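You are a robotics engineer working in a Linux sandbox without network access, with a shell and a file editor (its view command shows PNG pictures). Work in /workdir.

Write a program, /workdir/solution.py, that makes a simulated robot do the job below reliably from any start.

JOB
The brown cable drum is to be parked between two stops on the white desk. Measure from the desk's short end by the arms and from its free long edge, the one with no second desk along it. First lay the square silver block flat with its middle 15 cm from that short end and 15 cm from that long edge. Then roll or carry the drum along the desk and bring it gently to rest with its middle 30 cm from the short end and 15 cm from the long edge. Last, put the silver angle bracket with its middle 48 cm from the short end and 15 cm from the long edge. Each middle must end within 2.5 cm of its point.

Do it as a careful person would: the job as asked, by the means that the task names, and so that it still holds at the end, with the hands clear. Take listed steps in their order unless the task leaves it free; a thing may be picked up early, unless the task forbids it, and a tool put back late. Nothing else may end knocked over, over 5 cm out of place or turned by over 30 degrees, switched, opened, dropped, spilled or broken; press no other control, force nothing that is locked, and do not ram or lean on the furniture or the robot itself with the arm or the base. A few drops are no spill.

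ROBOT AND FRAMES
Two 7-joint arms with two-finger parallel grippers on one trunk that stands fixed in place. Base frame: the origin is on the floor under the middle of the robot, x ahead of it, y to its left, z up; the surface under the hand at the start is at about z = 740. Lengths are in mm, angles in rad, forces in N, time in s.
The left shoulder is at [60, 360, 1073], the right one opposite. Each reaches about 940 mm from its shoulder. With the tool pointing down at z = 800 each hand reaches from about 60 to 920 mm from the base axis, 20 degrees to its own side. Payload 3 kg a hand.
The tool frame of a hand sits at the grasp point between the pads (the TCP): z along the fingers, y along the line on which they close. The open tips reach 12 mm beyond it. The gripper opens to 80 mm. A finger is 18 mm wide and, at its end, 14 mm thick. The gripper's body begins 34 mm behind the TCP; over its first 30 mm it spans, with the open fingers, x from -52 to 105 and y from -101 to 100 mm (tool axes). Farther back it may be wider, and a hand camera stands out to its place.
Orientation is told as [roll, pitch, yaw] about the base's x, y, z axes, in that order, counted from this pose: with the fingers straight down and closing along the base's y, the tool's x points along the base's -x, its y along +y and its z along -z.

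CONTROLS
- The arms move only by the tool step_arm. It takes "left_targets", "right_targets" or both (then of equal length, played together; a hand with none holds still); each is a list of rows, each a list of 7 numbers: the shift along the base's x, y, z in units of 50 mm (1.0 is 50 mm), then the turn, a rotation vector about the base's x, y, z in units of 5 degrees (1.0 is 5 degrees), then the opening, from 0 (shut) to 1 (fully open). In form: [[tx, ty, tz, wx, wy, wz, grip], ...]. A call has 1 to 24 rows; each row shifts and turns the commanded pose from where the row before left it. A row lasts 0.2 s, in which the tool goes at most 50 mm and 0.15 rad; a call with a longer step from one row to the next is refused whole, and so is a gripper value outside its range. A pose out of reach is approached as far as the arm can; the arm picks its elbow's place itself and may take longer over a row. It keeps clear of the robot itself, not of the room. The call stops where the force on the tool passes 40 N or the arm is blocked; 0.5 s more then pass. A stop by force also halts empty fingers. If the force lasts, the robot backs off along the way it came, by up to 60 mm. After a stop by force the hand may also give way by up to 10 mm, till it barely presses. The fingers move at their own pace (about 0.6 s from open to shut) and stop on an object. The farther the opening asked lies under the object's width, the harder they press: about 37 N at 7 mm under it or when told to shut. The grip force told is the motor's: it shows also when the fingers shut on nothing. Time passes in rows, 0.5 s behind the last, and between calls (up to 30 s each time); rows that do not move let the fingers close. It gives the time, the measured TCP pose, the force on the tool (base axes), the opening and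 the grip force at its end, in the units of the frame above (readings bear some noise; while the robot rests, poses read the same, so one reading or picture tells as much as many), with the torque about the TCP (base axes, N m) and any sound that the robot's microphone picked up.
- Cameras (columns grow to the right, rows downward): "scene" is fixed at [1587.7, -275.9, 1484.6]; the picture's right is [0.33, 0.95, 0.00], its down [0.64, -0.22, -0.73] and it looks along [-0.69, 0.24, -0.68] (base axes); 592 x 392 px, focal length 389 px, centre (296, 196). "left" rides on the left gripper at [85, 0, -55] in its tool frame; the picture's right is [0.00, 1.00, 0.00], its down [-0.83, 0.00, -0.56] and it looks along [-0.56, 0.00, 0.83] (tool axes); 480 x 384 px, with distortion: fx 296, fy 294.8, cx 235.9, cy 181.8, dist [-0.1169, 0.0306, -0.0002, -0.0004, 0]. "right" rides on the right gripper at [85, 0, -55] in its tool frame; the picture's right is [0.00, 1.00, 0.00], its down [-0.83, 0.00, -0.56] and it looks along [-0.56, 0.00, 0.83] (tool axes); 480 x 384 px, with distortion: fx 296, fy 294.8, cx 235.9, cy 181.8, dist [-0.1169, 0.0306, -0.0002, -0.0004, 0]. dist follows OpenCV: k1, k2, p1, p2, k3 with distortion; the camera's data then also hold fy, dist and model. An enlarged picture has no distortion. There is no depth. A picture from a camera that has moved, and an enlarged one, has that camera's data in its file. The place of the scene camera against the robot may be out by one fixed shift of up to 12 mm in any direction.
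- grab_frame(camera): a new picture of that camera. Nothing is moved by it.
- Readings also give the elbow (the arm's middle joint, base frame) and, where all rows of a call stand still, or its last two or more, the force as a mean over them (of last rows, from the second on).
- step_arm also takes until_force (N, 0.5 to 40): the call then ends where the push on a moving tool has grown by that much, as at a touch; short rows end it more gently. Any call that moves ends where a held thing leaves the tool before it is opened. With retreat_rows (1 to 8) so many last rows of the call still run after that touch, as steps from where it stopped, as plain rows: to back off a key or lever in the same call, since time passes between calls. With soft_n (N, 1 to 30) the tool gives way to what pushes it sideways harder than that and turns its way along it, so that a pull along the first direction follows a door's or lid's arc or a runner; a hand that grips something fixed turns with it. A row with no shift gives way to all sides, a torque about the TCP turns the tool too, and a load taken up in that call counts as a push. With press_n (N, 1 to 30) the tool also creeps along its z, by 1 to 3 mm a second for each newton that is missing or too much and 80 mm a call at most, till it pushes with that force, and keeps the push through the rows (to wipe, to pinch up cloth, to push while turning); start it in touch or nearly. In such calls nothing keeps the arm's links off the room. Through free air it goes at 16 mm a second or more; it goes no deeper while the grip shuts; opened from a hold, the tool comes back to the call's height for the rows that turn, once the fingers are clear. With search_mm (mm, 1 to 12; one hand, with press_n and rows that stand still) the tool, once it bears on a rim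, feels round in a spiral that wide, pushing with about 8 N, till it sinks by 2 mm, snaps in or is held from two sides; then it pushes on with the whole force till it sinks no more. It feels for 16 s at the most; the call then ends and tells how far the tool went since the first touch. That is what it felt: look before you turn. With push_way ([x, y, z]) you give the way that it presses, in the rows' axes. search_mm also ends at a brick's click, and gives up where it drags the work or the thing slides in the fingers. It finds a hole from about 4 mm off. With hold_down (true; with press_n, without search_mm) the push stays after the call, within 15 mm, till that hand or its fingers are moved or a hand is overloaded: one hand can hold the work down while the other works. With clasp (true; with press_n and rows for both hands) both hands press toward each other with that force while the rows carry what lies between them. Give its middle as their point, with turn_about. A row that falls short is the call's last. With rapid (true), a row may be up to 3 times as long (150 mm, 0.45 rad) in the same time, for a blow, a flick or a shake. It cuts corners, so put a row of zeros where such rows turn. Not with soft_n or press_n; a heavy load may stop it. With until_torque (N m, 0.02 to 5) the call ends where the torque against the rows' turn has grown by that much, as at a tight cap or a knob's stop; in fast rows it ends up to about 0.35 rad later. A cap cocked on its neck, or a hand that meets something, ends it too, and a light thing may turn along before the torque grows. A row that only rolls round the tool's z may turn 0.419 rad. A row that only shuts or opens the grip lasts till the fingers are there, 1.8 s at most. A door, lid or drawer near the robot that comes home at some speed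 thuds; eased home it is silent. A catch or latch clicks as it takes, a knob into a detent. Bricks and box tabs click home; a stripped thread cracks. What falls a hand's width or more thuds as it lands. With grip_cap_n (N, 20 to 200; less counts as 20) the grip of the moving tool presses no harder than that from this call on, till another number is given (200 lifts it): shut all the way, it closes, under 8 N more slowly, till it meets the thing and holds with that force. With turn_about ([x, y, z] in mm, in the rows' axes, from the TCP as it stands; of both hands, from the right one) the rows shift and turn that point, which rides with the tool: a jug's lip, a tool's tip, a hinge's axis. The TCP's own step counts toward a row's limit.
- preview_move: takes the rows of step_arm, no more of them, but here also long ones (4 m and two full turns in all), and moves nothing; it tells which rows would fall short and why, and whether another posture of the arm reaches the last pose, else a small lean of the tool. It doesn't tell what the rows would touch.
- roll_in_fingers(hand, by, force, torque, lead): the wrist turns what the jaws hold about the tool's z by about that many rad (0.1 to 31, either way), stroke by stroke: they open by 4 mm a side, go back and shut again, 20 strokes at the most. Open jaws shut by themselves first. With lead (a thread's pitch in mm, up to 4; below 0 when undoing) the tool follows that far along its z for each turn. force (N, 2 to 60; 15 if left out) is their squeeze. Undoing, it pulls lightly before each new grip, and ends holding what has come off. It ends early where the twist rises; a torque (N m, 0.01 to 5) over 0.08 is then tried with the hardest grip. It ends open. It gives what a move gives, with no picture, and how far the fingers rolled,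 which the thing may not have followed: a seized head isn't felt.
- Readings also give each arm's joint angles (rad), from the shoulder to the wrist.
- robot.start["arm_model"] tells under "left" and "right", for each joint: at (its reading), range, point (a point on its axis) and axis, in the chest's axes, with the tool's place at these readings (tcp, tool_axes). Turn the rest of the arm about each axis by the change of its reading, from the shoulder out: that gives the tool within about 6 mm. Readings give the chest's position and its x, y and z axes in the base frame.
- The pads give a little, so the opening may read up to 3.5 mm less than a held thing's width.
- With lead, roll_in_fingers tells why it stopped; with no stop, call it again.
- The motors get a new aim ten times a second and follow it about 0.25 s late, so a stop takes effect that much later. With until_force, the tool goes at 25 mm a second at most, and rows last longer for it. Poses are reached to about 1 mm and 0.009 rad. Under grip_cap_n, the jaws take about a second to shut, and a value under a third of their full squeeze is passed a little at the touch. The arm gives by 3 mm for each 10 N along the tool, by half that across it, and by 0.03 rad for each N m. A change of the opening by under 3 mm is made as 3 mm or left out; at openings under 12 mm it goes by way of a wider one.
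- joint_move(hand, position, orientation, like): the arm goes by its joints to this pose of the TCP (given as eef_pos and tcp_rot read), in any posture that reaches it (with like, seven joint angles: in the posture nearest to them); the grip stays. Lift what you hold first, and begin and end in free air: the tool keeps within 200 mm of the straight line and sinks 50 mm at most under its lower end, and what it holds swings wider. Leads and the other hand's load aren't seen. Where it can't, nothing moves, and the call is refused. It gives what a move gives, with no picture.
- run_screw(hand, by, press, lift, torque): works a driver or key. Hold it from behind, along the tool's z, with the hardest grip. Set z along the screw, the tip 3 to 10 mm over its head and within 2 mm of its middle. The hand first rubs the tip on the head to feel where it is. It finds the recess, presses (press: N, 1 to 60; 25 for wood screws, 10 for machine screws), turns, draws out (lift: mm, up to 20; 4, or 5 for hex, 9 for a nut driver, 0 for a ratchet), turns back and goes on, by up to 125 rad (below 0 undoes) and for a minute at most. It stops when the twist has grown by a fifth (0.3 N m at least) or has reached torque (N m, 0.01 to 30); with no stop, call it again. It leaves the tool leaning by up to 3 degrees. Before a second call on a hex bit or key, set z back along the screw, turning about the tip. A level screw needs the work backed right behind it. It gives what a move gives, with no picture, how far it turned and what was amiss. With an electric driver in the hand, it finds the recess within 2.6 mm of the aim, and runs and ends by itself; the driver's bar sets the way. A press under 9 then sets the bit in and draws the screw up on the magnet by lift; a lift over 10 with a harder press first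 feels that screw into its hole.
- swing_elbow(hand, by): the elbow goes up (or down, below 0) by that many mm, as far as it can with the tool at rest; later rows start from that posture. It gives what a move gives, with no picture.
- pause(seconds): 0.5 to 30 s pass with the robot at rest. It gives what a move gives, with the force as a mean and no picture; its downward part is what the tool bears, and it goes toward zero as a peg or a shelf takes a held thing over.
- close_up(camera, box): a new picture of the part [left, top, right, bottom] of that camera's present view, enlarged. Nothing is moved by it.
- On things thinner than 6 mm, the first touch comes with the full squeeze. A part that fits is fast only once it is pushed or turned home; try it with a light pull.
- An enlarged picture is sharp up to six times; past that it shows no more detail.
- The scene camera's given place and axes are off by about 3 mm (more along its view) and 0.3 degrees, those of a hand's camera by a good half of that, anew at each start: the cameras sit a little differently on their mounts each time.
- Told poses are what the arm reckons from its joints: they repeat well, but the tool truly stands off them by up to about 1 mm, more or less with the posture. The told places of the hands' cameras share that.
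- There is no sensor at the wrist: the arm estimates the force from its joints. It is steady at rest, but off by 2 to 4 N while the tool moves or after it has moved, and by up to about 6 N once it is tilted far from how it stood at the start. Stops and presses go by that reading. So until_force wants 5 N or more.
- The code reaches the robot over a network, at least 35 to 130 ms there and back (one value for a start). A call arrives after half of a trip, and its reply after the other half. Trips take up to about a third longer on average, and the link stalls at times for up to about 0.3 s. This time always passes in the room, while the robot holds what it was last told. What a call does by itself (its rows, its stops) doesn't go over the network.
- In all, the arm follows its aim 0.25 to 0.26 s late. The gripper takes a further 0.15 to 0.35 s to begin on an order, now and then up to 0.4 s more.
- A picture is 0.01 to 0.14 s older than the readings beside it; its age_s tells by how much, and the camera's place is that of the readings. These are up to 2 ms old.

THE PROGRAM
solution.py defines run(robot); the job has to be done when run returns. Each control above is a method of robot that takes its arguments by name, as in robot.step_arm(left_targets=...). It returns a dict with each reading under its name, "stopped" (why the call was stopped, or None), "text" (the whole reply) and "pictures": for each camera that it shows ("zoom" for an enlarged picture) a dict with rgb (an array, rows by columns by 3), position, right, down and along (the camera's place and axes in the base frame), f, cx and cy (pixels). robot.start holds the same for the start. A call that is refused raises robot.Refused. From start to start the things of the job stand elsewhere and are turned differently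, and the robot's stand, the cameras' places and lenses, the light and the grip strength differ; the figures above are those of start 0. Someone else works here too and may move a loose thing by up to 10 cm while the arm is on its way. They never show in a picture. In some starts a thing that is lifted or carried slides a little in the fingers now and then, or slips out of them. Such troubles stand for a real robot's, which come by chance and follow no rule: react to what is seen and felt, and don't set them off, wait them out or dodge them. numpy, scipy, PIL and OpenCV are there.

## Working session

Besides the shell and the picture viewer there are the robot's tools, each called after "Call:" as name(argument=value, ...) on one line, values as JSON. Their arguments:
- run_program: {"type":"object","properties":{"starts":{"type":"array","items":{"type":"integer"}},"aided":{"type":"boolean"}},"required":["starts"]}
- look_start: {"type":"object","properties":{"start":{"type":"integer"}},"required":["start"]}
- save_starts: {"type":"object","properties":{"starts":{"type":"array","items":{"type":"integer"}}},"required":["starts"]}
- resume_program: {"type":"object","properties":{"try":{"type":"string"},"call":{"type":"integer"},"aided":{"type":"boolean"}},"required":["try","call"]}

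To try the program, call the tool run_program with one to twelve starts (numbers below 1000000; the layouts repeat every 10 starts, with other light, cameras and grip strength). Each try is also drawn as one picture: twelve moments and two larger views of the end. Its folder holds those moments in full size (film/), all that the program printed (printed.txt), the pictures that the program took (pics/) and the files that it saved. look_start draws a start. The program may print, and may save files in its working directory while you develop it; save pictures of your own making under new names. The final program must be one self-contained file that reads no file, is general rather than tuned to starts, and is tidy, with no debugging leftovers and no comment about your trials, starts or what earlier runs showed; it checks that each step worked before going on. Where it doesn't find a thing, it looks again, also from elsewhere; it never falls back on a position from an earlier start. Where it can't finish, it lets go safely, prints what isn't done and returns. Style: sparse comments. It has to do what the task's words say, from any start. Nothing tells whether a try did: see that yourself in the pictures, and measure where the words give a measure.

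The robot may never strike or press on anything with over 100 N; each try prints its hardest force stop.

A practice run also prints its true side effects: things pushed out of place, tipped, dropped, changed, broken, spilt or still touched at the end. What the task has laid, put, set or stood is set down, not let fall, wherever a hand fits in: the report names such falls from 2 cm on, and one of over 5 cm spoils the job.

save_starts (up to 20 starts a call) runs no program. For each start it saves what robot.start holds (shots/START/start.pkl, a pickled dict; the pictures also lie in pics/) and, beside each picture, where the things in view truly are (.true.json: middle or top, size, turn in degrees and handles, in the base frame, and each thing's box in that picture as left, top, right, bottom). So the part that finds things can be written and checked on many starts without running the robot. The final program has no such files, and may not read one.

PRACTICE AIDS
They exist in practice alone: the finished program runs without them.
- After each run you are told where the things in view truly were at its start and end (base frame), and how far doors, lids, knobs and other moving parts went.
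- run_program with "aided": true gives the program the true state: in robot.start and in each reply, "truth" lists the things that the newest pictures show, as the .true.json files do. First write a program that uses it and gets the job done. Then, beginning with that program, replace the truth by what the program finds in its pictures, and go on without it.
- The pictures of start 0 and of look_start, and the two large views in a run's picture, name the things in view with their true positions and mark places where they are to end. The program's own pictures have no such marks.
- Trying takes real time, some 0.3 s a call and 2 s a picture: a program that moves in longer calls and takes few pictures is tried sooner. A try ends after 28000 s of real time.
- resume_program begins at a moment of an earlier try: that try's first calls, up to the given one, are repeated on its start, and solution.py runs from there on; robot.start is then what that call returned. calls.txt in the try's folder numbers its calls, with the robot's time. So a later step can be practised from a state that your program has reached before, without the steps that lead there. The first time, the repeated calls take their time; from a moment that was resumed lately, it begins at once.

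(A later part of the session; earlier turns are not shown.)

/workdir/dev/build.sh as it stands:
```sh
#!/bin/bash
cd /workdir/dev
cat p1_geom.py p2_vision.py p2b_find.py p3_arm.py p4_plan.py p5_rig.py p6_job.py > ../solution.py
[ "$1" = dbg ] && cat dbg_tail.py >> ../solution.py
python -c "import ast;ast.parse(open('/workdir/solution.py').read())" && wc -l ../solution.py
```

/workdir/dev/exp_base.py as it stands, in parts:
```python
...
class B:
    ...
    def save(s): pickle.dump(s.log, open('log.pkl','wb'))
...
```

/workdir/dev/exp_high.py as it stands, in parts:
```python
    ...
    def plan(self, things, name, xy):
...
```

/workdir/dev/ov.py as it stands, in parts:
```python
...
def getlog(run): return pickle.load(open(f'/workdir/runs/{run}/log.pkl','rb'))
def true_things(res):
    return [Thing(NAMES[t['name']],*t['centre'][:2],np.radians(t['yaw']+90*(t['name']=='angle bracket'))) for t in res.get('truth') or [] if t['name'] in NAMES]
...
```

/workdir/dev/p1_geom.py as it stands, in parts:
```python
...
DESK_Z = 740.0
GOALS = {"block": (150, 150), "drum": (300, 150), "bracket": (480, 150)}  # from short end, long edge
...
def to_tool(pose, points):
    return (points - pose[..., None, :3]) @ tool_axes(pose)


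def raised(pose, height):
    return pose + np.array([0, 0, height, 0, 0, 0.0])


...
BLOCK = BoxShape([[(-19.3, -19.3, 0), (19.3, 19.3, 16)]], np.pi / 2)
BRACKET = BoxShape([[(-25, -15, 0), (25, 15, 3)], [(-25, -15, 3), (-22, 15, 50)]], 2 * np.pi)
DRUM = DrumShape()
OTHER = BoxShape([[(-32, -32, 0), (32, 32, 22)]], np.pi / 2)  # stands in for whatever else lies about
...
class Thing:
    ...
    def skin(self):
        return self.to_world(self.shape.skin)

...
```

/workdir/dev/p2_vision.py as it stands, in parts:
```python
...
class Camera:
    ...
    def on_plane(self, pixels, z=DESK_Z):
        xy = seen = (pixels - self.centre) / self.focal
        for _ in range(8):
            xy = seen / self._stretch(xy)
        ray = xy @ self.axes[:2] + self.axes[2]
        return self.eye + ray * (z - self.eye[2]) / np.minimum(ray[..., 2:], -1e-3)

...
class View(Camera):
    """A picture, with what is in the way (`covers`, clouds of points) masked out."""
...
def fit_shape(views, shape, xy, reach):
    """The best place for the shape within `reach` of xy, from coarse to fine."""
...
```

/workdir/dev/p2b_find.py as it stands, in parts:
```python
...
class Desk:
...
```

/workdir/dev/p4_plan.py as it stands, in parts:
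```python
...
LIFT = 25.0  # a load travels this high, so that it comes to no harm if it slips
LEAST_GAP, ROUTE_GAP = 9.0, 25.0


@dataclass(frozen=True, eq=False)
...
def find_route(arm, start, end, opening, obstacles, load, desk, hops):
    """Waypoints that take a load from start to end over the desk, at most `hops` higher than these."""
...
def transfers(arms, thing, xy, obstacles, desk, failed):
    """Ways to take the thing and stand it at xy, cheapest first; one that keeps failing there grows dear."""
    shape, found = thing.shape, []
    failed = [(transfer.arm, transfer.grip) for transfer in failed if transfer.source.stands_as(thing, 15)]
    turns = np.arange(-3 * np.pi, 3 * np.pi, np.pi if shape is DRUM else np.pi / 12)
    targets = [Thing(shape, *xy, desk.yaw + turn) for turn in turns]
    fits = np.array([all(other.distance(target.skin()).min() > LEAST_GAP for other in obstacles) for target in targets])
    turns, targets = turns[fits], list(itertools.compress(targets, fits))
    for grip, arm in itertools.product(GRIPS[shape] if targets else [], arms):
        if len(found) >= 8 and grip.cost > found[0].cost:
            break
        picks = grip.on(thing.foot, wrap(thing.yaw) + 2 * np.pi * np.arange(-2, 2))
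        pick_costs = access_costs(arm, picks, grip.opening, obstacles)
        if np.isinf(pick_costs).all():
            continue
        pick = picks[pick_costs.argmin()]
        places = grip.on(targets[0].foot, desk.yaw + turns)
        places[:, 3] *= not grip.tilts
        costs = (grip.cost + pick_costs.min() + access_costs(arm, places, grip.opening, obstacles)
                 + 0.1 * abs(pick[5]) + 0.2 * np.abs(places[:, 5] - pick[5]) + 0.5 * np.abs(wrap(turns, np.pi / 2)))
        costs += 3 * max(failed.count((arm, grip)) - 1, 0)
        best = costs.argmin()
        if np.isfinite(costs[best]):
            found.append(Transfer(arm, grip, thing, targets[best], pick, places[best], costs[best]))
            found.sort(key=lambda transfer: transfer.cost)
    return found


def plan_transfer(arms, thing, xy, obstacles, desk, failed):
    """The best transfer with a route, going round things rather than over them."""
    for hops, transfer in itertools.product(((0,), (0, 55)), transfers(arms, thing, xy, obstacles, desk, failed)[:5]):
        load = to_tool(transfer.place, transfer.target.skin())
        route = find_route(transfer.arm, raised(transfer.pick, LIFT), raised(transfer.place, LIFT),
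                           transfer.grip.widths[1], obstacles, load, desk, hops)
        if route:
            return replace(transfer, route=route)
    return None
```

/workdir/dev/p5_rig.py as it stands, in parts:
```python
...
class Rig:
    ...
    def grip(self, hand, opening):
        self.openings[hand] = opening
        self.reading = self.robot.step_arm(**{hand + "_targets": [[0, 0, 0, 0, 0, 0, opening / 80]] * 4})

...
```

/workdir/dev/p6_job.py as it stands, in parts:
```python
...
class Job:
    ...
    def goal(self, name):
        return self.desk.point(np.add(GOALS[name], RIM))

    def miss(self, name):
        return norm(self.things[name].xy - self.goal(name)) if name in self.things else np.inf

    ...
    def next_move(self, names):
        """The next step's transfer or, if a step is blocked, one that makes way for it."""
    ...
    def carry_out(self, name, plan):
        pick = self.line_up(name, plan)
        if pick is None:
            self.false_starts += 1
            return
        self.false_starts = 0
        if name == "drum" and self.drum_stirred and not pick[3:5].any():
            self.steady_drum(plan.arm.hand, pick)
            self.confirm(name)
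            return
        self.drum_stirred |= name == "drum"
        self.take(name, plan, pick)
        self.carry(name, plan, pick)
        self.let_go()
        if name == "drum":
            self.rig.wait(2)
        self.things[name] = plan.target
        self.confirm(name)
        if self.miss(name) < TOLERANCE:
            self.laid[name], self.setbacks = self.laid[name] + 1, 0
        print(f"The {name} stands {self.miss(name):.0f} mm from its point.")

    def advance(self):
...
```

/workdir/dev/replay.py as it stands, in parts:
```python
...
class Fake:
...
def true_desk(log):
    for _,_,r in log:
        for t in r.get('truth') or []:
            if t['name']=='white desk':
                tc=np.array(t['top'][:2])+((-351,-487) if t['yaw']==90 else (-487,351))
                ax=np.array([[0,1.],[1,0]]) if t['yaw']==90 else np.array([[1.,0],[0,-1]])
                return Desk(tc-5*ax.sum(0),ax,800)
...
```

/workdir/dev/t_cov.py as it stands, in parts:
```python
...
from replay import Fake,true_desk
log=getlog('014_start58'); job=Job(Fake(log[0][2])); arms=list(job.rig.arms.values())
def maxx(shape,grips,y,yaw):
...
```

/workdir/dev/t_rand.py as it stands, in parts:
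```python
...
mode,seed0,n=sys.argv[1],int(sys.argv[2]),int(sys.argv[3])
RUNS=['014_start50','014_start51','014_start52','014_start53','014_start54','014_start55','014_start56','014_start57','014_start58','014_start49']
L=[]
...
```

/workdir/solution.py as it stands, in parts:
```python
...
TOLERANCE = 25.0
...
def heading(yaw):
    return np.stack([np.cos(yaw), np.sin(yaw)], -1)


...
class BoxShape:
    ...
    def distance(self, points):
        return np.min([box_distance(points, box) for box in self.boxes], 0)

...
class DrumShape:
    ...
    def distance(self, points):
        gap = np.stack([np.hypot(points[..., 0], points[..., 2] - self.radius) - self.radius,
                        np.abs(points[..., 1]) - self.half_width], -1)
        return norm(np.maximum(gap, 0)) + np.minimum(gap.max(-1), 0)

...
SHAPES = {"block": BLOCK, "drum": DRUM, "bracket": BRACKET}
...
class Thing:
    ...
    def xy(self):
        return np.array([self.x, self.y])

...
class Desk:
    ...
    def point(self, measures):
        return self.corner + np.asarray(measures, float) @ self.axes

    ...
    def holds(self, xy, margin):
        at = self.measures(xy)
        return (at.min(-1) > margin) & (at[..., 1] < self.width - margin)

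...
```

Call:
run_program(starts=[610240,73311,820462,19873,505554,91235,336786,47117,268908,774329,158845,640976])

```text
start 610240: the program ran to its end; ended at 119 s after 74 calls; force stops 0; side effects: none; picture: runs/033_start610240/film.png
truly, at the start (base frame, mm): motor mount block middle [622.0, -146.0, 748.0], turned -13.0 degrees; white desk top [900.0, 100.0, 740.0], turned 90.0 degrees; cable drum middle [707.0, 99.0, 838.0], turned 90.0 degrees; angle bracket middle [649.0, 286.0, 765.0], turned 135.0 degrees
truly, at the end (base frame, mm): motor mount block middle [694.0, -236.0, 748.0], turned -1.0 degrees; white desk top [900.0, 100.0, 740.0], turned 90.0 degrees; cable drum middle [693.0, -87.0, 838.0], turned 90.0 degrees; angle bracket middle [691.0, 93.0, 765.0], turned 90.0 degrees
The block stands 1 mm from its point.
The drum stands 3 mm from its point.
The bracket stands 2 mm from its point.
Done.

start 73311: the program ran to its end; ended at 126 s after 81 calls; force stops 0; side effects: none; picture: runs/033_start73311/film.png
truly, at the start (base frame, mm): motor mount block middle [693.0, -136.0, 748.0], turned -47.0 degrees; white desk top [900.0, 0.0, 740.0], turned 90.0 degrees; cable drum middle [725.0, 66.0, 838.0], turned 90.0 degrees; angle bracket middle [670.0, 335.0, 765.0], turned -46.0 degrees
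truly, at the end (base frame, mm): motor mount block middle [698.0, -335.0, 748.0], turned -90.0 degrees; white desk top [900.0, 0.0, 740.0], turned 90.0 degrees; cable drum middle [698.0, -181.0, 838.0], turned 90.0 degrees; angle bracket middle [696.0, -7.0, 765.0], turned -90.0 degrees
The block stands 1 mm from its point.
The drum stands 1 mm from its point.
The bracket stands 3 mm from its point.
Done.

start 820462: the program ran to its end; ended at 212 s after 133 calls; force stops 0; side effects: none; picture: runs/033_start820462/film.png
truly, at the start (base frame, mm): motor mount block middle [571.0, 15.0, 748.0], turned 46.0 degrees; white desk top [700.0, -250.0, 740.0], turned 0.0 degrees; cable drum middle [617.0, -363.0, 838.0], turned 0.0 degrees; angle bracket middle [861.0, -183.0, 765.0], turned -62.0 degrees; nylon gear middle [383.0, -300.0, 747.0], turned 0.0 degrees
truly, at the end (base frame, mm): motor mount block middle [363.0, -48.0, 748.0], turned 90.0 degrees; white desk top [700.0, -250.0, 740.0], turned 0.0 degrees; cable drum middle [516.0, -48.0, 838.0], turned 0.0 degrees; angle bracket middle [692.0, -46.0, 765.0], turned 69.0 degrees; nylon gear middle [383.0, -300.0, 747.0], turned 0.0 degrees
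The block stands 1 mm from its point.
Looking again: the drum has slid in the fingers.
The drum stands 1 mm from its point.
The bracket stands 3 mm from its point.
Done.

start 19873: the program ran to its end; ended at 248 s after 169 calls; force stops 0; side effects: none; picture: runs/033_start19873/film.png
truly, at the start (base frame, mm): motor mount block middle [598.0, 86.0, 748.0], turned 60.0 degrees; white desk top [900.0, 0.0, 740.0], turned 90.0 degrees; cable drum middle [845.0, 146.0, 838.0], turned 90.0 degrees; angle bracket middle [690.0, 242.0, 765.0], turned 159.0 degrees
truly, at the end (base frame, mm): motor mount block middle [698.0, -334.0, 748.0], turned 90.0 degrees; white desk top [900.0, 0.0, 740.0], turned 90.0 degrees; cable drum middle [691.0, -185.0, 840.0], turned 90.0 degrees; angle bracket middle [693.0, -5.0, 765.0], turned 90.0 degrees
Looking again: a move was stopped (stopped in row 12 (right hand): the held thing left the tool; the commanded pose is now the measured one).
The block stands 3 mm from its point.
Looking again: the drum has slid in the fingers.
Looking again: the drum has slid in the fingers.
The drum stands 1 mm from its point.
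The bracket stands 3 mm from its point.
Done.

start 505554: the program ran to its end; ended at 146 s after 83 calls; force stops 0; side effects: none; picture: runs/033_start505554/film.png
truly, at the start (base frame, mm): motor mount block middle [456.0, -18.0, 748.0], turned -159.0 degrees; white desk top [700.0, -200.0, 740.0], turned 0.0 degrees; cable drum middle [642.0, -28.0, 838.0], turned 0.0 degrees; angle bracket middle [779.0, 115.0, 765.0], turned 62.0 degrees; nylon gear middle [450.0, -185.0, 747.0], turned 0.0 degrees
truly, at the end (base frame, mm): motor mount block middle [363.0, 1.0, 748.0], turned 180.0 degrees; white desk top [700.0, -200.0, 740.0], turned 0.0 degrees; cable drum middle [515.0, 0.0, 838.0], turned 0.0 degrees; angle bracket middle [690.0, 0.0, 765.0], turned 180.0 degrees
The block stands 2 mm from its point.
The drum stands 1 mm from its point.
The bracket stands 1 mm from its point.
Done.

start 91235: the program ran to its end; ended at 334 s after 192 calls; force stops 0; side effects: none; picture: runs/033_start91235/film.png
truly, at the start (base frame, mm): motor mount block middle [663.0, 18.0, 748.0], turned 129.0 degrees; white desk top [950.0, -50.0, 740.0], turned 90.0 degrees; cable drum middle [748.0, 18.0, 838.0], turned 90.0 degrees; angle bracket middle [698.0, 339.0, 765.0], turned -71.0 degrees
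truly, at the end (base frame, mm): motor mount block middle [750.0, -387.0, 748.0], turned 90.0 degrees; white desk top [950.0, -50.0, 740.0], turned 90.0 degrees; cable drum middle [748.0, -238.0, 840.0], turned 90.0 degrees; angle bracket middle [751.0, -59.0, 765.0], turned -90.0 degrees
Looking again: the block is no longer where it was.
The drum stands 198 mm from its point.
The block stands 1 mm from its point.
Looking again: the drum has slid in the fingers.
Looking again: the drum has slid in the fingers.
The drum stands 1 mm from its point.
The bracket stands 1 mm from its point.
Done.

start 336786: the program ran to its end; ended at 164 s after 115 calls; force stops 0; side effects: none; picture: runs/033_start336786/film.png
truly, at the start (base frame, mm): motor mount block middle [802.0, -78.0, 748.0], turned -56.0 degrees; white desk top [900.0, 0.0, 740.0], turned 90.0 degrees; cable drum middle [853.0, 101.0, 838.0], turned 90.0 degrees; angle bracket middle [747.0, 328.0, 765.0], turned -35.0 degrees
truly, at the end (base frame, mm): motor mount block middle [698.0, -340.0, 748.0], turned -90.0 degrees; white desk top [900.0, 0.0, 740.0], turned 90.0 degrees; cable drum middle [695.0, -190.0, 838.0], turned 90.0 degrees; angle bracket middle [694.0, -9.0, 765.0], turned -90.0 degrees
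Looking again: a move was stopped (stopped in row 14 (right hand): the held thing left the tool; the commanded pose is now the measured one).
The block stands 2 mm from its point.
The drum stands 0 mm from its point.
The bracket stands 1 mm from its point.
Done.

start 47117: the program ran to its end; ended at 124 s after 75 calls; force stops 0; side effects: none; picture: runs/033_start47117/film.png
truly, at the start (base frame, mm): motor mount block middle [688.0, -245.0, 748.0], turned 67.0 degrees; white desk top [900.0, 0.0, 740.0], turned 90.0 degrees; cable drum middle [779.0, -78.0, 838.0], turned 90.0 degrees; angle bracket middle [743.0, 400.0, 765.0], turned -51.0 degrees
truly, at the end (base frame, mm): motor mount block middle [698.0, -338.0, 748.0], turned 90.0 degrees; white desk top [900.0, 0.0, 740.0], turned 90.0 degrees; cable drum middle [696.0, -188.0, 838.0], turned 90.0 degrees; angle bracket middle [697.0, -8.0, 765.0], turned -90.0 degrees
The block stands 1 mm from its point.
The drum stands 1 mm from its point.
The bracket stands 1 mm from its point.
Done.

start 268908: the program ran to its end; ended at 154 s after 88 calls; force stops 0; side effects: none; picture: runs/033_start268908/film.png
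truly, at the start (base frame, mm): motor mount block middle [539.0, -56.0, 748.0], turned -100.0 degrees; white desk top [700.0, -200.0, 740.0], turned 0.0 degrees; cable drum middle [750.0, -64.0, 838.0], turned 0.0 degrees; angle bracket middle [756.0, 20.0, 765.0], turned 126.0 degrees; nylon gear middle [360.0, -250.0, 747.0], turned 0.0 degrees
truly, at the end (base frame, mm): motor mount block middle [363.0, 4.0, 748.0], turned -90.0 degrees; white desk top [700.0, -200.0, 740.0], turned 0.0 degrees; cable drum middle [518.0, 5.0, 838.0], turned 0.0 degrees; angle bracket middle [691.0, 4.0, 765.0], turned 30.0 degrees
The block stands 1 mm from its point.
The drum stands 4 mm from its point.
The bracket stands 1 mm from its point.
Done.

start 774329: the program ran to its end; ended at 143 s after 87 calls; force stops 0; side effects: none; picture: runs/033_start774329/film.png
truly, at the start (base frame, mm): motor mount block middle [580.0, -188.0, 748.0], turned -170.0 degrees; white desk top [700.0, -150.0, 740.0], turned 0.0 degrees; cable drum middle [828.0, -380.0, 838.0], turned 0.0 degrees; angle bracket middle [650.0, -109.0, 765.0], turned 64.0 degrees; nylon gear middle [450.0, -338.0, 747.0], turned 0.0 degrees
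truly, at the end (base frame, mm): motor mount block middle [363.0, 57.0, 748.0], turned 180.0 degrees; white desk top [700.0, -150.0, 740.0], turned 0.0 degrees; cable drum middle [514.0, 55.0, 840.0], turned 0.0 degrees; angle bracket middle [693.0, 54.0, 765.0], turned 63.0 degrees; nylon gear middle [450.0, -338.0, 747.0], turned 0.0 degrees
The block stands 2 mm from its point.
The drum stands 3 mm from its point.
The bracket stands 1 mm from its point.
Done.

start 158845: the program ran to its end; ended at 265 s after 142 calls; force stops 0; side effects: none; picture: runs/033_start158845/film.png
truly, at the start (base frame, mm): motor mount block middle [663.0, 18.0, 748.0], turned 129.0 degrees; white desk top [950.0, -50.0, 740.0], turned 90.0 degrees; cable drum middle [748.0, 18.0, 838.0], turned 90.0 degrees; angle bracket middle [698.0, 339.0, 765.0], turned -71.0 degrees
truly, at the end (base frame, mm): motor mount block middle [747.0, -390.0, 748.0], turned 90.0 degrees; white desk top [950.0, -50.0, 740.0], turned 90.0 degrees; cable drum middle [746.0, -237.0, 838.0], turned 90.0 degrees; angle bracket middle [746.0, -60.0, 765.0], turned -90.0 degrees
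Looking again: the block is no longer where it was.
The bracket stands 233 mm from its point.
The block stands 12 mm from its point.
The block stands 3 mm from its point.
The drum stands 1 mm from its point.
The bracket stands 2 mm from its point.
Done.

start 640976: the program ran to its end; ended at 137 s after 85 calls; force stops 0; side effects: none; picture: runs/033_start640976/film.png
truly, at the start (base frame, mm): motor mount block middle [802.0, -78.0, 748.0], turned -56.0 degrees; white desk top [900.0, 0.0, 740.0], turned 90.0 degrees; cable drum middle [853.0, 101.0, 838.0], turned 90.0 degrees; angle bracket middle [747.0, 328.0, 765.0], turned -35.0 degrees
truly, at the end (base frame, mm): motor mount block middle [696.0, -338.0, 748.0], turned -90.0 degrees; white desk top [900.0, 0.0, 740.0], turned 90.0 degrees; cable drum middle [695.0, -187.0, 838.0], turned 90.0 degrees; angle bracket middle [693.0, -6.0, 765.0], turned -90.0 degrees
The block stands 1 mm from its point.
The drum stands 0 mm from its point.
The bracket stands 2 mm from its point.
Done.
```

View /workdir/runs/033_start158845/film.png

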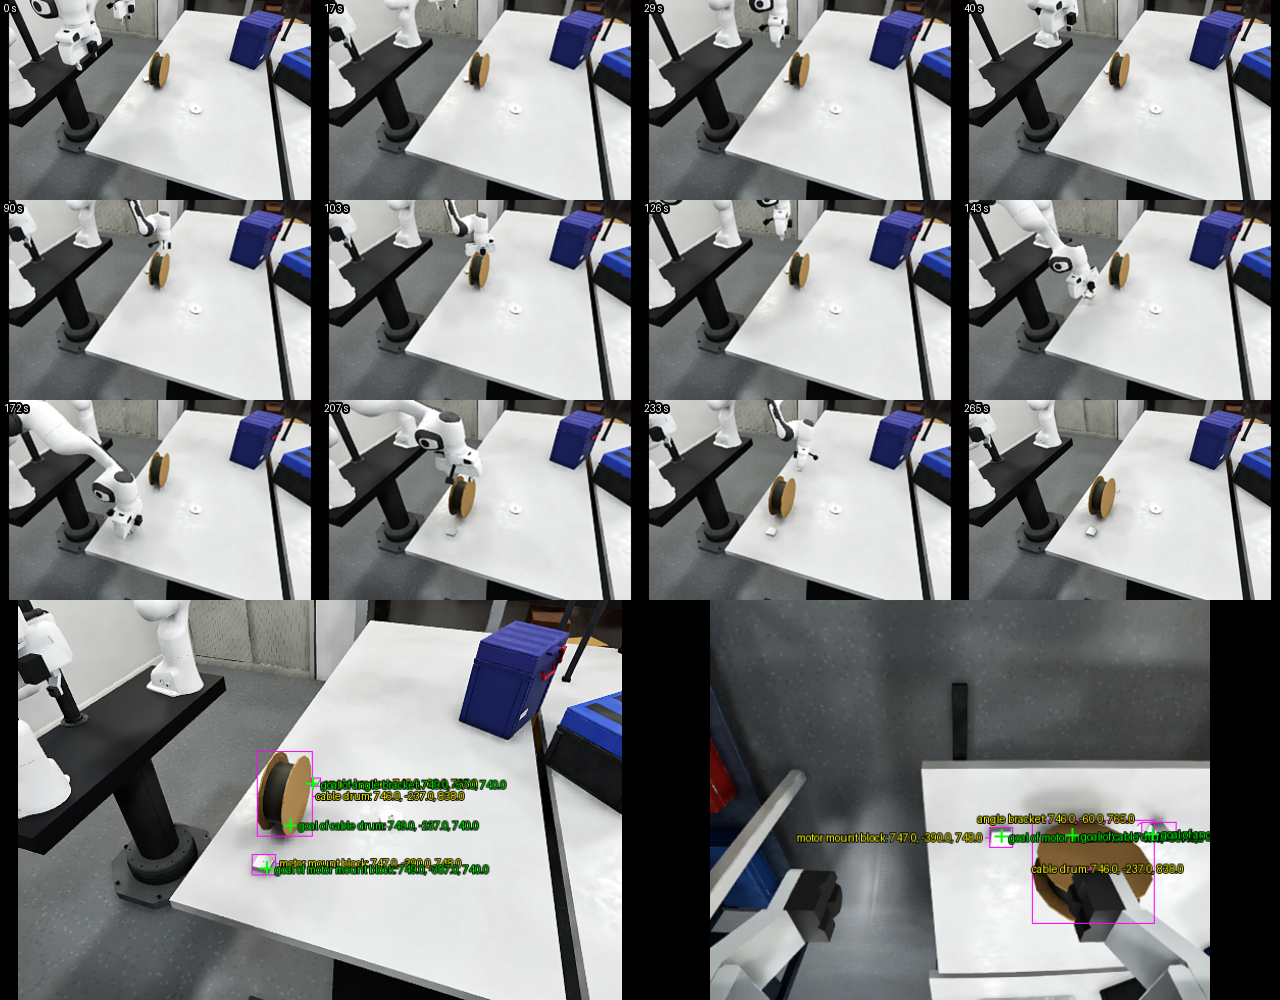

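View /workdir/runs/033_start91235/film.png

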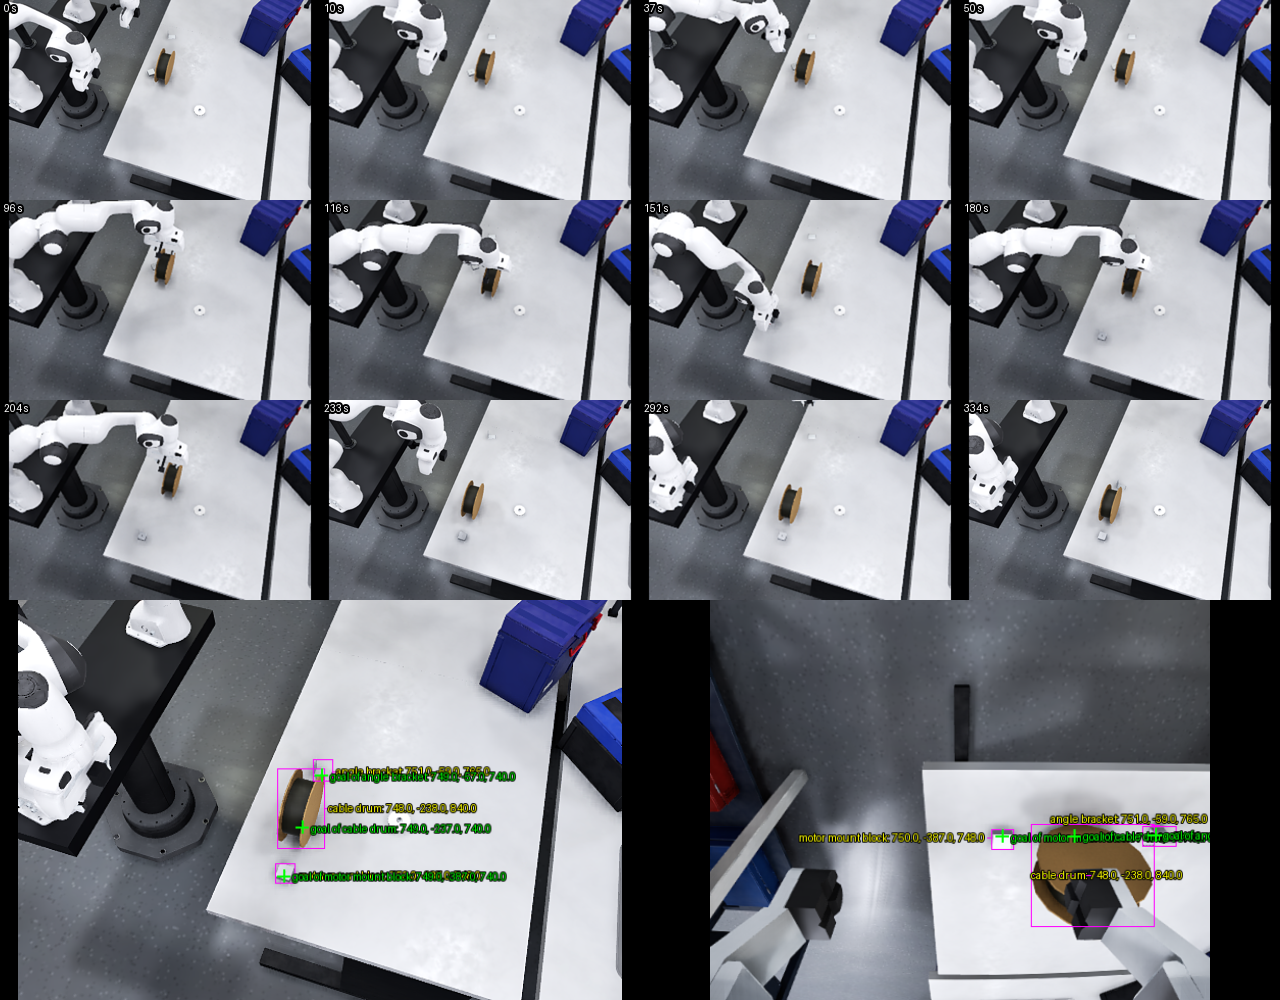

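```bash
cd /workdir/dev; ./build.sh dbg
```

```text
1369 ../solution.py
```

Call:
run_program(starts=[158845], aided=true)

```text
start 158845: the program ran to its end; ended at 142 s after 85 calls; force stops 0; side effects: none; picture: runs/034_start158845/film.png
truly, at the start (base frame, mm): motor mount block middle [663.0, 18.0, 748.0], turned 129.0 degrees; white desk top [950.0, -50.0, 740.0], turned 90.0 degrees; cable drum middle [748.0, 18.0, 838.0], turned 90.0 degrees; angle bracket middle [698.0, 339.0, 765.0], turned -71.0 degrees
truly, at the end (base frame, mm): motor mount block middle [746.0, -390.0, 748.0], turned 88.0 degrees; white desk top [950.0, -50.0, 740.0], turned 90.0 degrees; cable drum middle [747.0, -235.0, 838.0], turned 90.0 degrees; angle bracket middle [746.0, -63.0, 765.0], turned -90.0 degrees
The block stands 2 mm from its point.
The drum stands 3 mm from its point.
The bracket stands 2 mm from its point.
Done.
```

```bash
cd /workdir/dev; ./build.sh; grep "PLAN\|>>>\|fit " /workdir/runs/034_start158845/notes.txt | cut -c1-300 | head -70
```

```text
1312 ../solution.py
    fit cable drum n=1 reach=105 at [752.0, 102.0] -> [743.2, 18.3] yaw=90 score=0.29 err=[-4.8, 0.3] dyaw=0.0 z=838.0 tilt=0
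    fit cable drum n=1 reach=105 at [767.0, -74.0] -> [660.3, -109.8] yaw=31 score=0.12 err=[-87.7, -127.8] dyaw=-58.9 z=838.0 tilt=0
    fit cable drum n=1 reach=105 at [739.0, 11.0] -> [743.4, 18.7] yaw=90 score=0.82 err=[-4.6, 0.7] dyaw=0.0 z=838.0 tilt=0
    fit cable drum n=1 reach=105 at [741.0, 23.0] -> [746.0, 16.6] yaw=90 score=0.82 err=[-2.0, -1.4] dyaw=0.0 z=838.0 tilt=0
    fit cable drum n=1 reach=105 at [754.0, 10.0] -> [741.2, 16.4] yaw=90 score=0.76 err=[-6.8, -1.6] dyaw=0.0 z=838.0 tilt=0
    fit cable drum n=2 reach=105 at [743.0, 19.0] -> [744.5, 16.9] yaw=90 score=0.82 err=[-3.5, -1.1] dyaw=0.0 z=838.0 tilt=0
    fit motor mount block n=2 reach=40 at [655.0, 25.0] -> [659.0, 18.5] yaw=37 score=0.59 err=[-4.0, 0.5] dyaw=-1.5 z=748.0 tilt=0
    fit angle bracket n=2 reach=40 at [655.0, 25.0] -> [662.9, 16.9] yaw=36 score=0.33 err=[-35.1, -322.1] dyaw=17.4 z=765.0 tilt=0
    fit motor mount block n=1 reach=40 at [995.0, -160.0] -> [974.8, -146.0] yaw=33 score=0.24 err=[311.8, -164.0] dyaw=-6.0 z=748.0 tilt=0
    fit angle bracket n=1 reach=40 at [995.0, -160.0] -> [999.0, -129.4] yaw=17 score=0.20 err=[301.0, -468.4] dyaw=-2.1 z=765.0 tilt=0
    fit motor mount block n=1 reach=40 at [695.0, 340.0] -> [691.9, 342.5] yaw=18 score=0.43 err=[28.9, 324.5] dyaw=-21.0 z=748.0 tilt=0
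    fit angle bracket n=1 reach=40 at [695.0, 340.0] -> [694.6, 338.1] yaw=19 score=0.83 err=[-3.4, -0.9] dyaw=0.1 z=765.0 tilt=0
    fit motor mount block n=2 reach=40 at [655.0, 25.0] -> [659.0, 18.5] yaw=37 score=0.59 err=[-4.0, 0.5] dyaw=-1.5 z=748.0 tilt=0
    fit angle bracket n=2 reach=40 at [655.0, 25.0] -> [662.9, 16.9] yaw=36 score=0.33 err=[-35.1, -322.1] dyaw=17.4 z=765.0 tilt=0
    fit motor mount block n=1 reach=40 at [655.0, 25.0] -> [659.6, 20.0] yaw=39 score=0.77 err=[-3.4, 2.0] dyaw=0.4 z=748.0 tilt=0
    fit angle bracket n=1 reach=40 at [655.0, 25.0] -> [659.2, 14.1] yaw=310 score=0.45 err=[-38.8, -324.9] dyaw=-68.5 z=765.0 tilt=0
  PLAN block right open=78 pick=[658.0, 20.0, 757.0] [0.0, -20.0, 9.0] place=[745.0, -387.0, 757.0] [0.0, -20.0, -30.0] via=[[658.0, -247.0, 782.0]] cost=7.1 clutter=[[995.0, -160.0]] corner=[589.8, -542.6] yaw=90.1
    fit cable drum n=1 reach=63 at [744.0, 17.0] -> [746.2, 16.9] yaw=90 score=0.93 err=[-1.8, -1.1] dyaw=0.0 z=838.0 tilt=0
    fit motor mount block n=1 reach=30 at [660.0, 20.0] -> [661.8, 16.5] yaw=37 score=0.84 err=[-1.2, -1.5] dyaw=-1.5 z=748.0 tilt=0
    fit motor mount block n=1 reach=30 at [662.0, 16.0] -> [661.1, 16.9] yaw=40 score=0.87 err=[-1.9, -1.1] dyaw=0.8 z=748.0 tilt=0
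    fit motor mount block n=1 reach=30 at [746.0, -388.0] -> [744.9, -389.9] yaw=-2 score=0.71 err=[-1.1, 0.1] dyaw=0.1 z=748.0 tilt=0
>>> The block stands 2 mm from its point.
  PLAN drum right open=80 pick=[746.0, 17.0, 910.0] [0.0, -10.0, 90.0] place=[746.0, -238.0, 910.0] [0.0, -10.0, 90.0] via=[] cost=0.7 clutter=[[995.0, -160.0]] corner=[589.8, -542.6] yaw=90.1
    fit cable drum n=1 reach=63 at [746.0, 17.0] -> [748.0, 14.8] yaw=90 score=0.90 err=[-0.0, -3.2] dyaw=0.0 z=838.0 tilt=0
    fit angle bracket n=1 reach=30 at [695.0, 338.0] -> [697.8, 336.2] yaw=19 score=0.86 err=[-0.2, -2.8] dyaw=0.1 z=765.0 tilt=0
    fit cable drum n=1 reach=63 at [746.0, -238.0] -> [747.3, -235.9] yaw=90 score=0.89 err=[0.3, -0.9] dyaw=0.0 z=838.0 tilt=0
>>> The drum stands 3 mm from its point.
  PLAN bracket left open=36 pick=[676.0, 329.0, 767.0] [0.0, -10.0, -71.0] place=[722.0, -58.0, 767.0] [0.0, -10.0, -90.0] via=[] cost=0.7 clutter=[[995.0, -160.0]] corner=[589.8, -542.6] yaw=90.1
    fit angle bracket n=1 reach=30 at [698.0, 336.0] -> [696.6, 340.9] yaw=20 score=0.92 err=[-1.4, 1.9] dyaw=0.5 z=765.0 tilt=0
    fit angle bracket n=1 reach=30 at [697.0, 341.0] -> [695.2, 342.2] yaw=18 score=0.87 err=[-2.8, 3.2] dyaw=-0.6 z=765.0 tilt=0
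    fit angle bracket n=1 reach=30 at [746.0, -58.0] -> [744.9, -59.5] yaw=1 score=0.75 err=[-1.1, 3.5] dyaw=1.1 z=765.0 tilt=0
>>> The bracket stands 2 mm from its point.
    fit angle bracket n=1 reach=30 at [745.0, -59.0] -> [744.9, -59.9] yaw=0 score=0.75 err=[-1.1, 3.1] dyaw=0.0 z=765.0 tilt=0
    fit cable drum n=1 reach=63 at [747.0, -236.0] -> [744.5, -237.0] yaw=90 score=0.93 err=[-2.5, -2.0] dyaw=0.0 z=838.0 tilt=0
    fit motor mount block n=1 reach=30 at [745.0, -390.0] -> [743.5, -392.0] yaw=-1 score=0.92 err=[-2.5, -2.0] dyaw=1.2 z=748.0 tilt=0
>>> Done.
```

```bash
cd /workdir/runs/033_start158845; sed -n 1,48p calls.txt | tr '\n' ';'; echo; ls pics | head -70 | tr '\n' ' '; cat pics/$(ls pics | grep json | sed -n 5p)
```

```text
1 2.1 s step_arm;2 2.2 s grab_frame;3 2.3 s grab_frame;4 4.4 s step_arm;5 4.4 s grab_frame;6 4.5 s grab_frame;7 4.5 s grab_frame;8 6.0 s close_up;9 6.1 s close_up;10 6.7 s close_up;11 6.8 s close_up;12 8.2 s close_up;13 9.0 s close_up;14 9.8 s close_up;15 9.9 s close_up;16 14.0 s step_arm;17 16.5 s step_arm;18 16.6 s close_up;19 20.3 s step_arm;20 23.1 s step_arm;21 23.1 s grab_frame;22 29.0 s step_arm;23 29.1 s close_up;24 29.3 s close_up;25 32.3 s step_arm;26 32.4 s close_up;27 34.5 s step_arm;28 38.0 s step_arm;29 38.0 s grab_frame;30 38.1 s grab_frame;31 40.1 s step_arm;32 40.1 s grab_frame;33 40.2 s grab_frame;34 40.2 s grab_frame;35 41.5 s close_up;36 41.5 s close_up;37 42.3 s close_up;38 42.3 s close_up;39 43.6 s close_up;40 44.4 s close_up;41 45.1 s close_up;42 45.2 s close_up;43 49.2 s step_arm;44 51.0 s step_arm;45 51.0 s close_up;46 83.5 s step_arm;47 83.6 s close_up;48 85.9 s step_arm;
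000_left.json 000_left.png 000_right.json 000_right.png 000_scene.json 000_scene.png 002_left.json 002_left.png 003_right.json 003_right.png 005_left.json 005_left.png 006_right.json 006_right.png 007_scene.json 007_scene.png 008_zoom.json 008_zoom.png 009_zoom.json 009_zoom.png 010_zoom.json 010_zoom.png 011_zoom.json 011_zoom.png 012_zoom.json 012_zoom.png 013_zoom.json 013_zoom.png 014_zoom.json 014_zoom.png 016_zoom.json 016_zoom.png 020_zoom.json 020_zoom.png 024_right.json 024_right.png 027_zoom.json 027_zoom.png 028_zoom.json 028_zoom.png 030_zoom.json 030_zoom.png 034_left.json 034_left.png 035_right.json 035_right.png 038_left.json 038_left.png 039_right.json 039_right.png 040_scene.json 040_scene.png 041_zoom.json 041_zoom.png 042_zoom.json 042_zoom.png 043_zoom.json 043_zoom.png 044_zoom.json 044_zoom.png 045_zoom.json 045_zoom.png 046_zoom.json 046_zoom.png 047_zoom.json 047_zoom.png 048_zoom.json 048_zoom.png 052_zoom.json 052_zoom.png {"position": [375.6, -300.5, 1266.3], "right": [0.0019, 1.0, -0.0029], "down": [0.9875, -0.0014, 0.1575], "along": [0.1575, -0.0032, -0.9875], "f": 296.0, "cx": 235.9, "cy": 181.8, "fy": 294.8, "dist": [-0.1169, 0.0306, -0.0002, -0.0004, 0], "model": "radial", "age_s": 0.033}
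```

```bash
cd /workdir/runs/033_start158845/pics; python - <<'E'
from PIL import Image, ImageDraw
n=['034_left','035_right','038_left','039_right','040_scene','041_zoom','043_zoom','044_zoom','045_zoom','046_zoom','047_zoom','052_zoom']
W=Image.new('RGB',(1600,960))
for i,k in enumerate(n):
    im=Image.open(k+'.png').convert('RGB').resize((400,320)); ImageDraw.Draw(im).text((4,4),k,fill=(255,0,0)); W.paste(im,(i%4*400,i//4*320))
W.save('/tmp/m.png')
E
cat /workdir/dev/replay.py | head -40
```

```text
from ov import *
import glob
class Fake:
    def __init__(s,start): s.start=start
def walk(run):
    """yields (index, name, kw, result, rig with the reading of that moment)"""
    log=getlog(run); rig=Rig(Fake(log[0][2]))
    for i,(n,kw,r) in enumerate(log):
        if 'left_eef_pos' in r: rig.reading=r
        yield i,n,kw,r,rig
def true_desk(log):
    for _,_,r in log:
        for t in r.get('truth') or []:
            if t['name']=='white desk':
                tc=np.array(t['top'][:2])+((-351,-487) if t['yaw']==90 else (-487,351))
                ax=np.array([[0,1.],[1,0]]) if t['yaw']==90 else np.array([[1.,0],[0,-1]])
                return Desk(tc-5*ax.sum(0),ax,800)
def surveys(run):
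    """each: 4 hand views + scene, with the truth at that time"""
    views=[]; T={}
    for i,n,kw,r,rig in walk(run):
        for t in r.get('truth') or []:
            if 'centre' in t: T[t['name']]=t
        if n=='grab_frame':
            v=View(r['pictures'][kw['camera']],rig.covers(kw['camera'])); views.append(v)
            if kw['camera']=='scene': yield i,views[-5:],dict(T)
```

View /tmp/m.png

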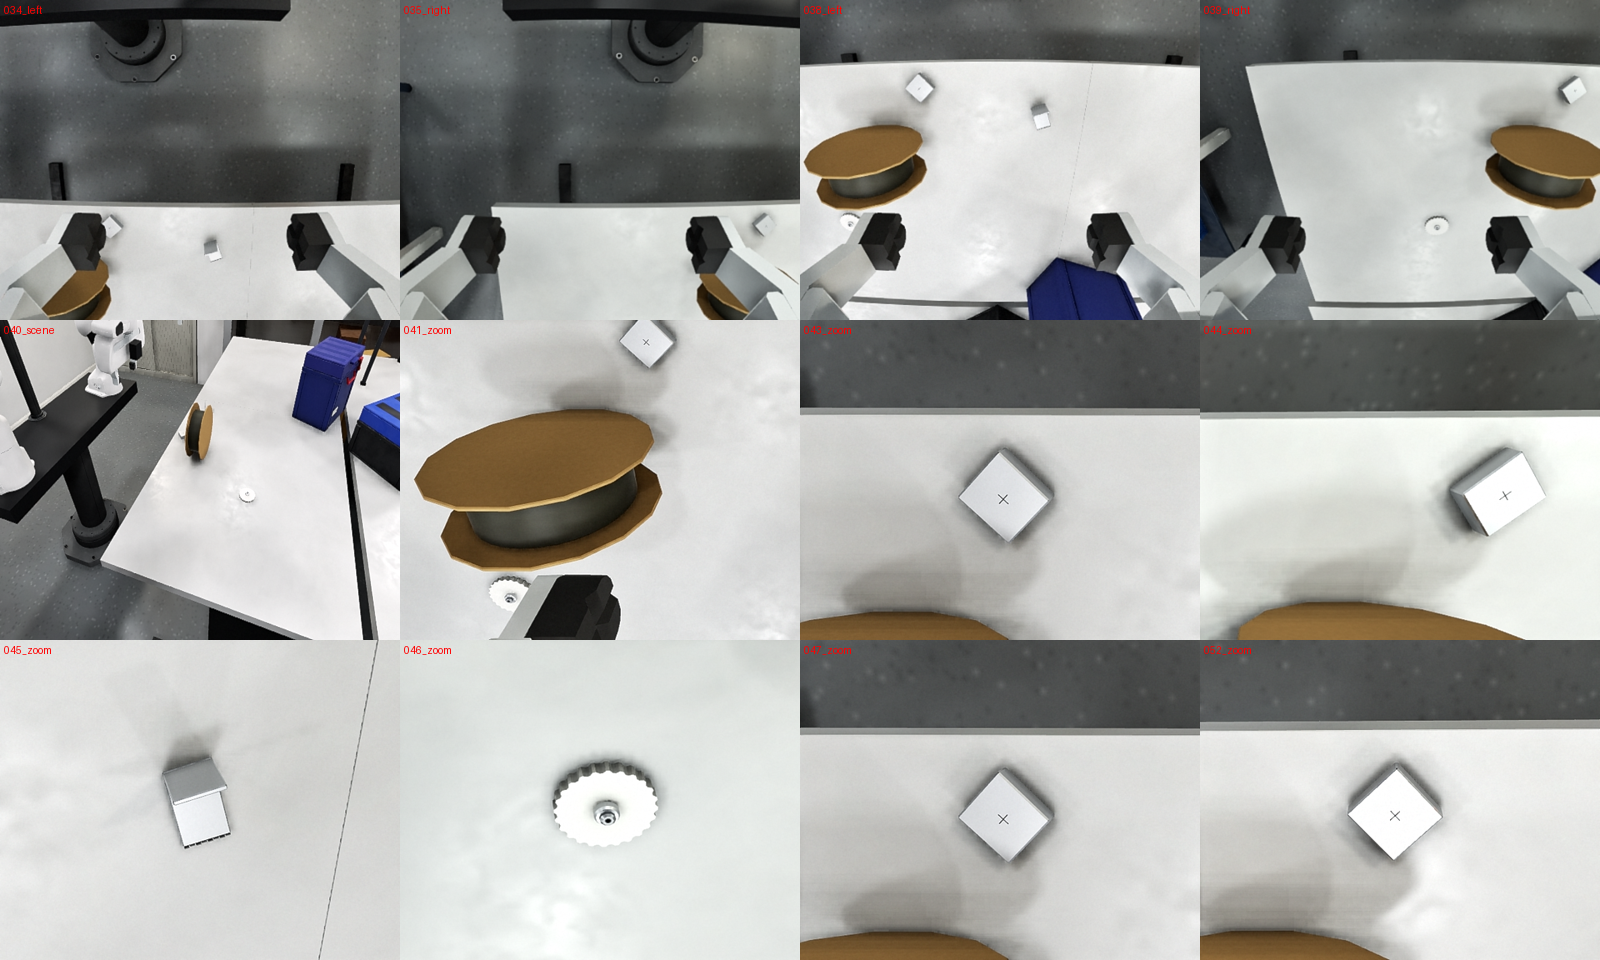

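```bash
cd /workdir/dev; cat > t_158.py <<'E'
from ov import *
from replay import Fake,true_desk
import json,time
from PIL import Image
def pic(k):
    d=json.load(open(f'/workdir/runs/033_start158845/pics/{k}.json')); d['rgb']=np.array(Image.open(f'/workdir/runs/033_start158845/pics/{k}.png').convert('RGB')); return View(d,[])
v=pic('052_zoom'); bl=fit_shape([v],BLOCK,v.on_plane(v.size/2,DESK_Z+10)[:2],40); print(bl.xy,np.degrees(bl.yaw),bl.score)
log=getlog('034_start158845'); job=Job(Fake(log[0][2]))
job.desk=Desk(np.array([589.8,-542.6]),np.array([[0,1.],[1,0]]),800)
job.things={'block':bl,'drum':Thing(DRUM,745,17,np.pi/2),'bracket':Thing(BRACKET,695,338,np.radians(19))}
job.clutter=[Thing(OTHER,995,-160)]
arms=list(job.rig.arms.values())
obs=[job.things['drum'],job.things['bracket']]+job.clutter
tr=transfers(arms,bl,job.goal('block'),obs,job.desk,[])
for t in tr:
    load=to_tool(t.place,t.target.skin())
    r=[find_route(t.arm,raised(t.pick,LIFT),raised(t.place,LIFT),t.grip.widths[1],obs,load,job.desk,h) for h in ((0,),(0,55))]
    print(t.arm.hand,t.grip.opening,np.degrees(t.pick[3:]).round(),np.degrees(t.place[3:]).round(),round(t.cost,1),[x and len(x) for x in r])
t0=time.time(); name,plan=job.next_move(list(GOALS)); print(name,plan.target.xy,time.time()-t0)
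E
python t_158.py
```

```text
[632.73552495 102.49147418] 43.125 0.8647533720646868
right 66 [  0. -10. -47.] [  0. -10. -90.] 1.4 [None, None]
right 66 [  0.  30. 133.] [ 0. 30. 90.] 3.9 [None, None]
right 78 [  0. -10. -32.] [  0. -10. -75.] 4.0 [None, None]
right 78 [  0.   0. -17.] [  0.   0. -60.] 4.0 [None, None]
right 78 [  0.   0. -32.] [  0.   0. -75.] 4.2 [None, None]
right 78 [ 0.  0. 13.] [  0.   0. -30.] 4.5 [3, 3]
right 66 [  0.  40. 133.] [ 0. 40. 90.] 5.2 [None, None]
right 78 [  0. -10.  28.] [  0. -10. -15.] 5.5 [3, 3]
bracket [695. 168.] 210.89836144447327
```

```bash
cd /workdir/dev; cat > t_l5.py <<'E'
from ov import *
from replay import Fake,true_desk
import time,sys
import solution as S
RUN={5:'014_start55',4:'014_start54',7:'014_start57',8:'014_start58',6:'014_start56',1:'014_start51'}
def setup(l):
    log=getlog(RUN[l]); T={}
    for _,_,r in log:
        for t in r.get('truth') or []: T.setdefault(t['name'],t)
    th={k:t for t in true_things({'truth':T.values()}) for k,s in SHAPES.items() if s is t.shape}
    return log[0][2],true_desk(log),th,[Thing(OTHER,*T['nylon gear']['centre'][:2])]
l=int(sys.argv[1]); start,desk,th0,cl=setup(l)
for seed in range(int(sys.argv[2])):
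    rng=np.random.default_rng(seed); th=dict(th0)
    for _ in range(200):
        t=th0['block']; d=rng.uniform(40,100)*heading(rng.uniform(0,7)); t=replace(t,x=t.x+d[0],y=t.y+d[1],yaw=t.yaw+rng.normal(0,0.2))
        if desk.holds(t.xy,35) and all(o.distance(t.skin()).min()>2 for o in [th['drum'],th['bracket']]+cl): break
    job=Job(Fake(start)); arms=list(job.rig.arms.values()); job.desk=desk
    obs=[th['drum'],th['bracket']]+cl
    t0=time.time(); tr=transfers(arms,t,job.goal('block'),obs,desk,[]); t1=time.time(); res=''
    for p in tr:
        load=to_tool(p.place,p.target.skin())
        r=find_route(p.arm,raised(p.pick,LIFT),raised(p.place,LIFT),p.grip.widths[1],obs,load,desk,(0,))
        res+='Y' if r else '.'
        if r: break
    print(seed,t.xy.round(),len(tr),res,f'{t1-t0:.1f}s {time.time()-t1:.1f}s',flush=True)
E
sed -i 's/if len(found) >= 8 and grip.cost > found\[0\].cost:/if len(found) >= 16 and grip.cost > found[0].cost:/' p4_plan.py; ./build.sh; export OMP_NUM_THREADS=1; (timeout 500 python t_l5.py 5 60 > /tmp/l5.txt 2>&1 &); for l in 7 4 8; do timeout 160 python t_l5.py $l 30; done > /tmp/l7.txt 2>&1; sleep 20; awk '{print}' /tmp/l5.txt | grep -v " Y " ; echo; wc -l /tmp/l5.txt /tmp/l7.txt; grep -v " Y " /tmp/l7.txt
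```

```text
1312 ../solution.py
1 [685. -17.] 0  1.3s 0.0s
3 [659.  63.] 4 ..Y 1.4s 4.8s
6 [675.  64.] 0  1.2s 0.0s
8 [655.  86.] 6 ..Y 1.5s 6.3s
9 [689. -65.] 0  1.3s 0.0s
10 [674. 115.] 0  1.2s 0.0s
11 [684.  54.] 0  1.3s 0.0s
12 [652.  63.] 8 .Y 1.5s 2.3s
13 [694. -47.] 0  1.2s 0.0s
17 [702. 100.] 0  1.1s 0.0s
18 [682. -43.] 0  1.2s 0.0s
21 [650. -25.] 8 .Y 1.5s 2.0s
22 [674.  79.] 0  1.3s 0.0s
24 [687. -68.] 0  1.2s 0.0s
26 [658.  87.] 6 .....Y 1.4s 10.9s
27 [670.  58.] 0  1.3s 0.0s
28 [683.  75.] 0  1.1s 0.0s
29 [659.  95.] 5 ..Y 1.4s 5.0s
30 [649.  92.] 11 ..Y 1.5s 6.5s
34 [690.  99.] 0  1.2s 0.0s

  35 /tmp/l5.txt
  90 /tmp/l7.txt
 125 total
1 [ 754. -219.] 0  1.0s 0.0s
8 [ 736. -210.] 0  1.0s 0.0s
17 [ 727. -163.] 0  1.1s 0.0s
1 [522.   8.] 0  1.4s 0.0s
5 [527. -70.] 0  1.4s 0.0s
7 [534. -18.] 0  1.4s 0.0s
12 [508.   1.] 0  1.4s 0.0s
13 [544. -45.] 0  1.4s 0.0s
15 [525. -62.] 0  1.4s 0.0s
19 [520.  -5.] 0  1.3s 0.0s
25 [506. -18.] 0  1.4s 0.0s
28 [547. -26.] 0  1.4s 0.0s
7 [617. -56.] 0  1.3s 0.0s
13 [627. -83.] 0  1.3s 0.0s
28 [630. -64.] 0  1.2s 0.0s
```

```bash
cd /workdir/dev; pkill -f t_l5.py; python - <<'E'
s=open('p4_plan.py').read()
s=s.replace("if len(found) >= 16 and grip.cost","if len(found) >= CHOICES and grip.cost")
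s=s.replace("LEAST_GAP, ROUTE_GAP = 9.0, 25.0\n","LEAST_GAP, ROUTE_GAP = 9.0, 25.0\nCHOICES = 10  # grips for which a route is sought\n")
s=s.replace("            found.sort(key=lambda transfer: transfer.cost)\n    return found\n","            found.sort(key=lambda transfer: transfer.cost)\n    return found[:CHOICES]\n")
s=s.replace("desk, failed)[:5]):","desk, failed)):")
open('p4_plan.py','w').write(s)
s=open('p6_job.py').read()
old='''        if self.miss(name) < TOLERANCE:
            self.laid[name], self.setbacks = self.laid[name] + 1, 0
        print(f"The {name} stands {self.miss(name):.0f} mm from its point.")
'''
assert old in s
E
./build.sh; diff bak31/solution.py ../solution.py; python t_158.py | tail -1
```

```text
1313 ../solution.py
665a666
> CHOICES = 10  # grips for which a route is sought
794c795
<         if len(found) >= 8 and grip.cost > found[0].cost:
---
>         if len(found) >= CHOICES and grip.cost > found[0].cost:
810c811
<     return found
---
>     return found[:CHOICES]
815c816
<     for hops, transfer in itertools.product(((0,), (0, 55)), transfers(arms, thing, xy, obstacles, desk, failed)[:5]):
---
>     for hops, transfer in itertools.product(((0,), (0, 55)), transfers(arms, thing, xy, obstacles, desk, failed)):
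block [ 746.8 -388.6] 3.9548940658569336
```

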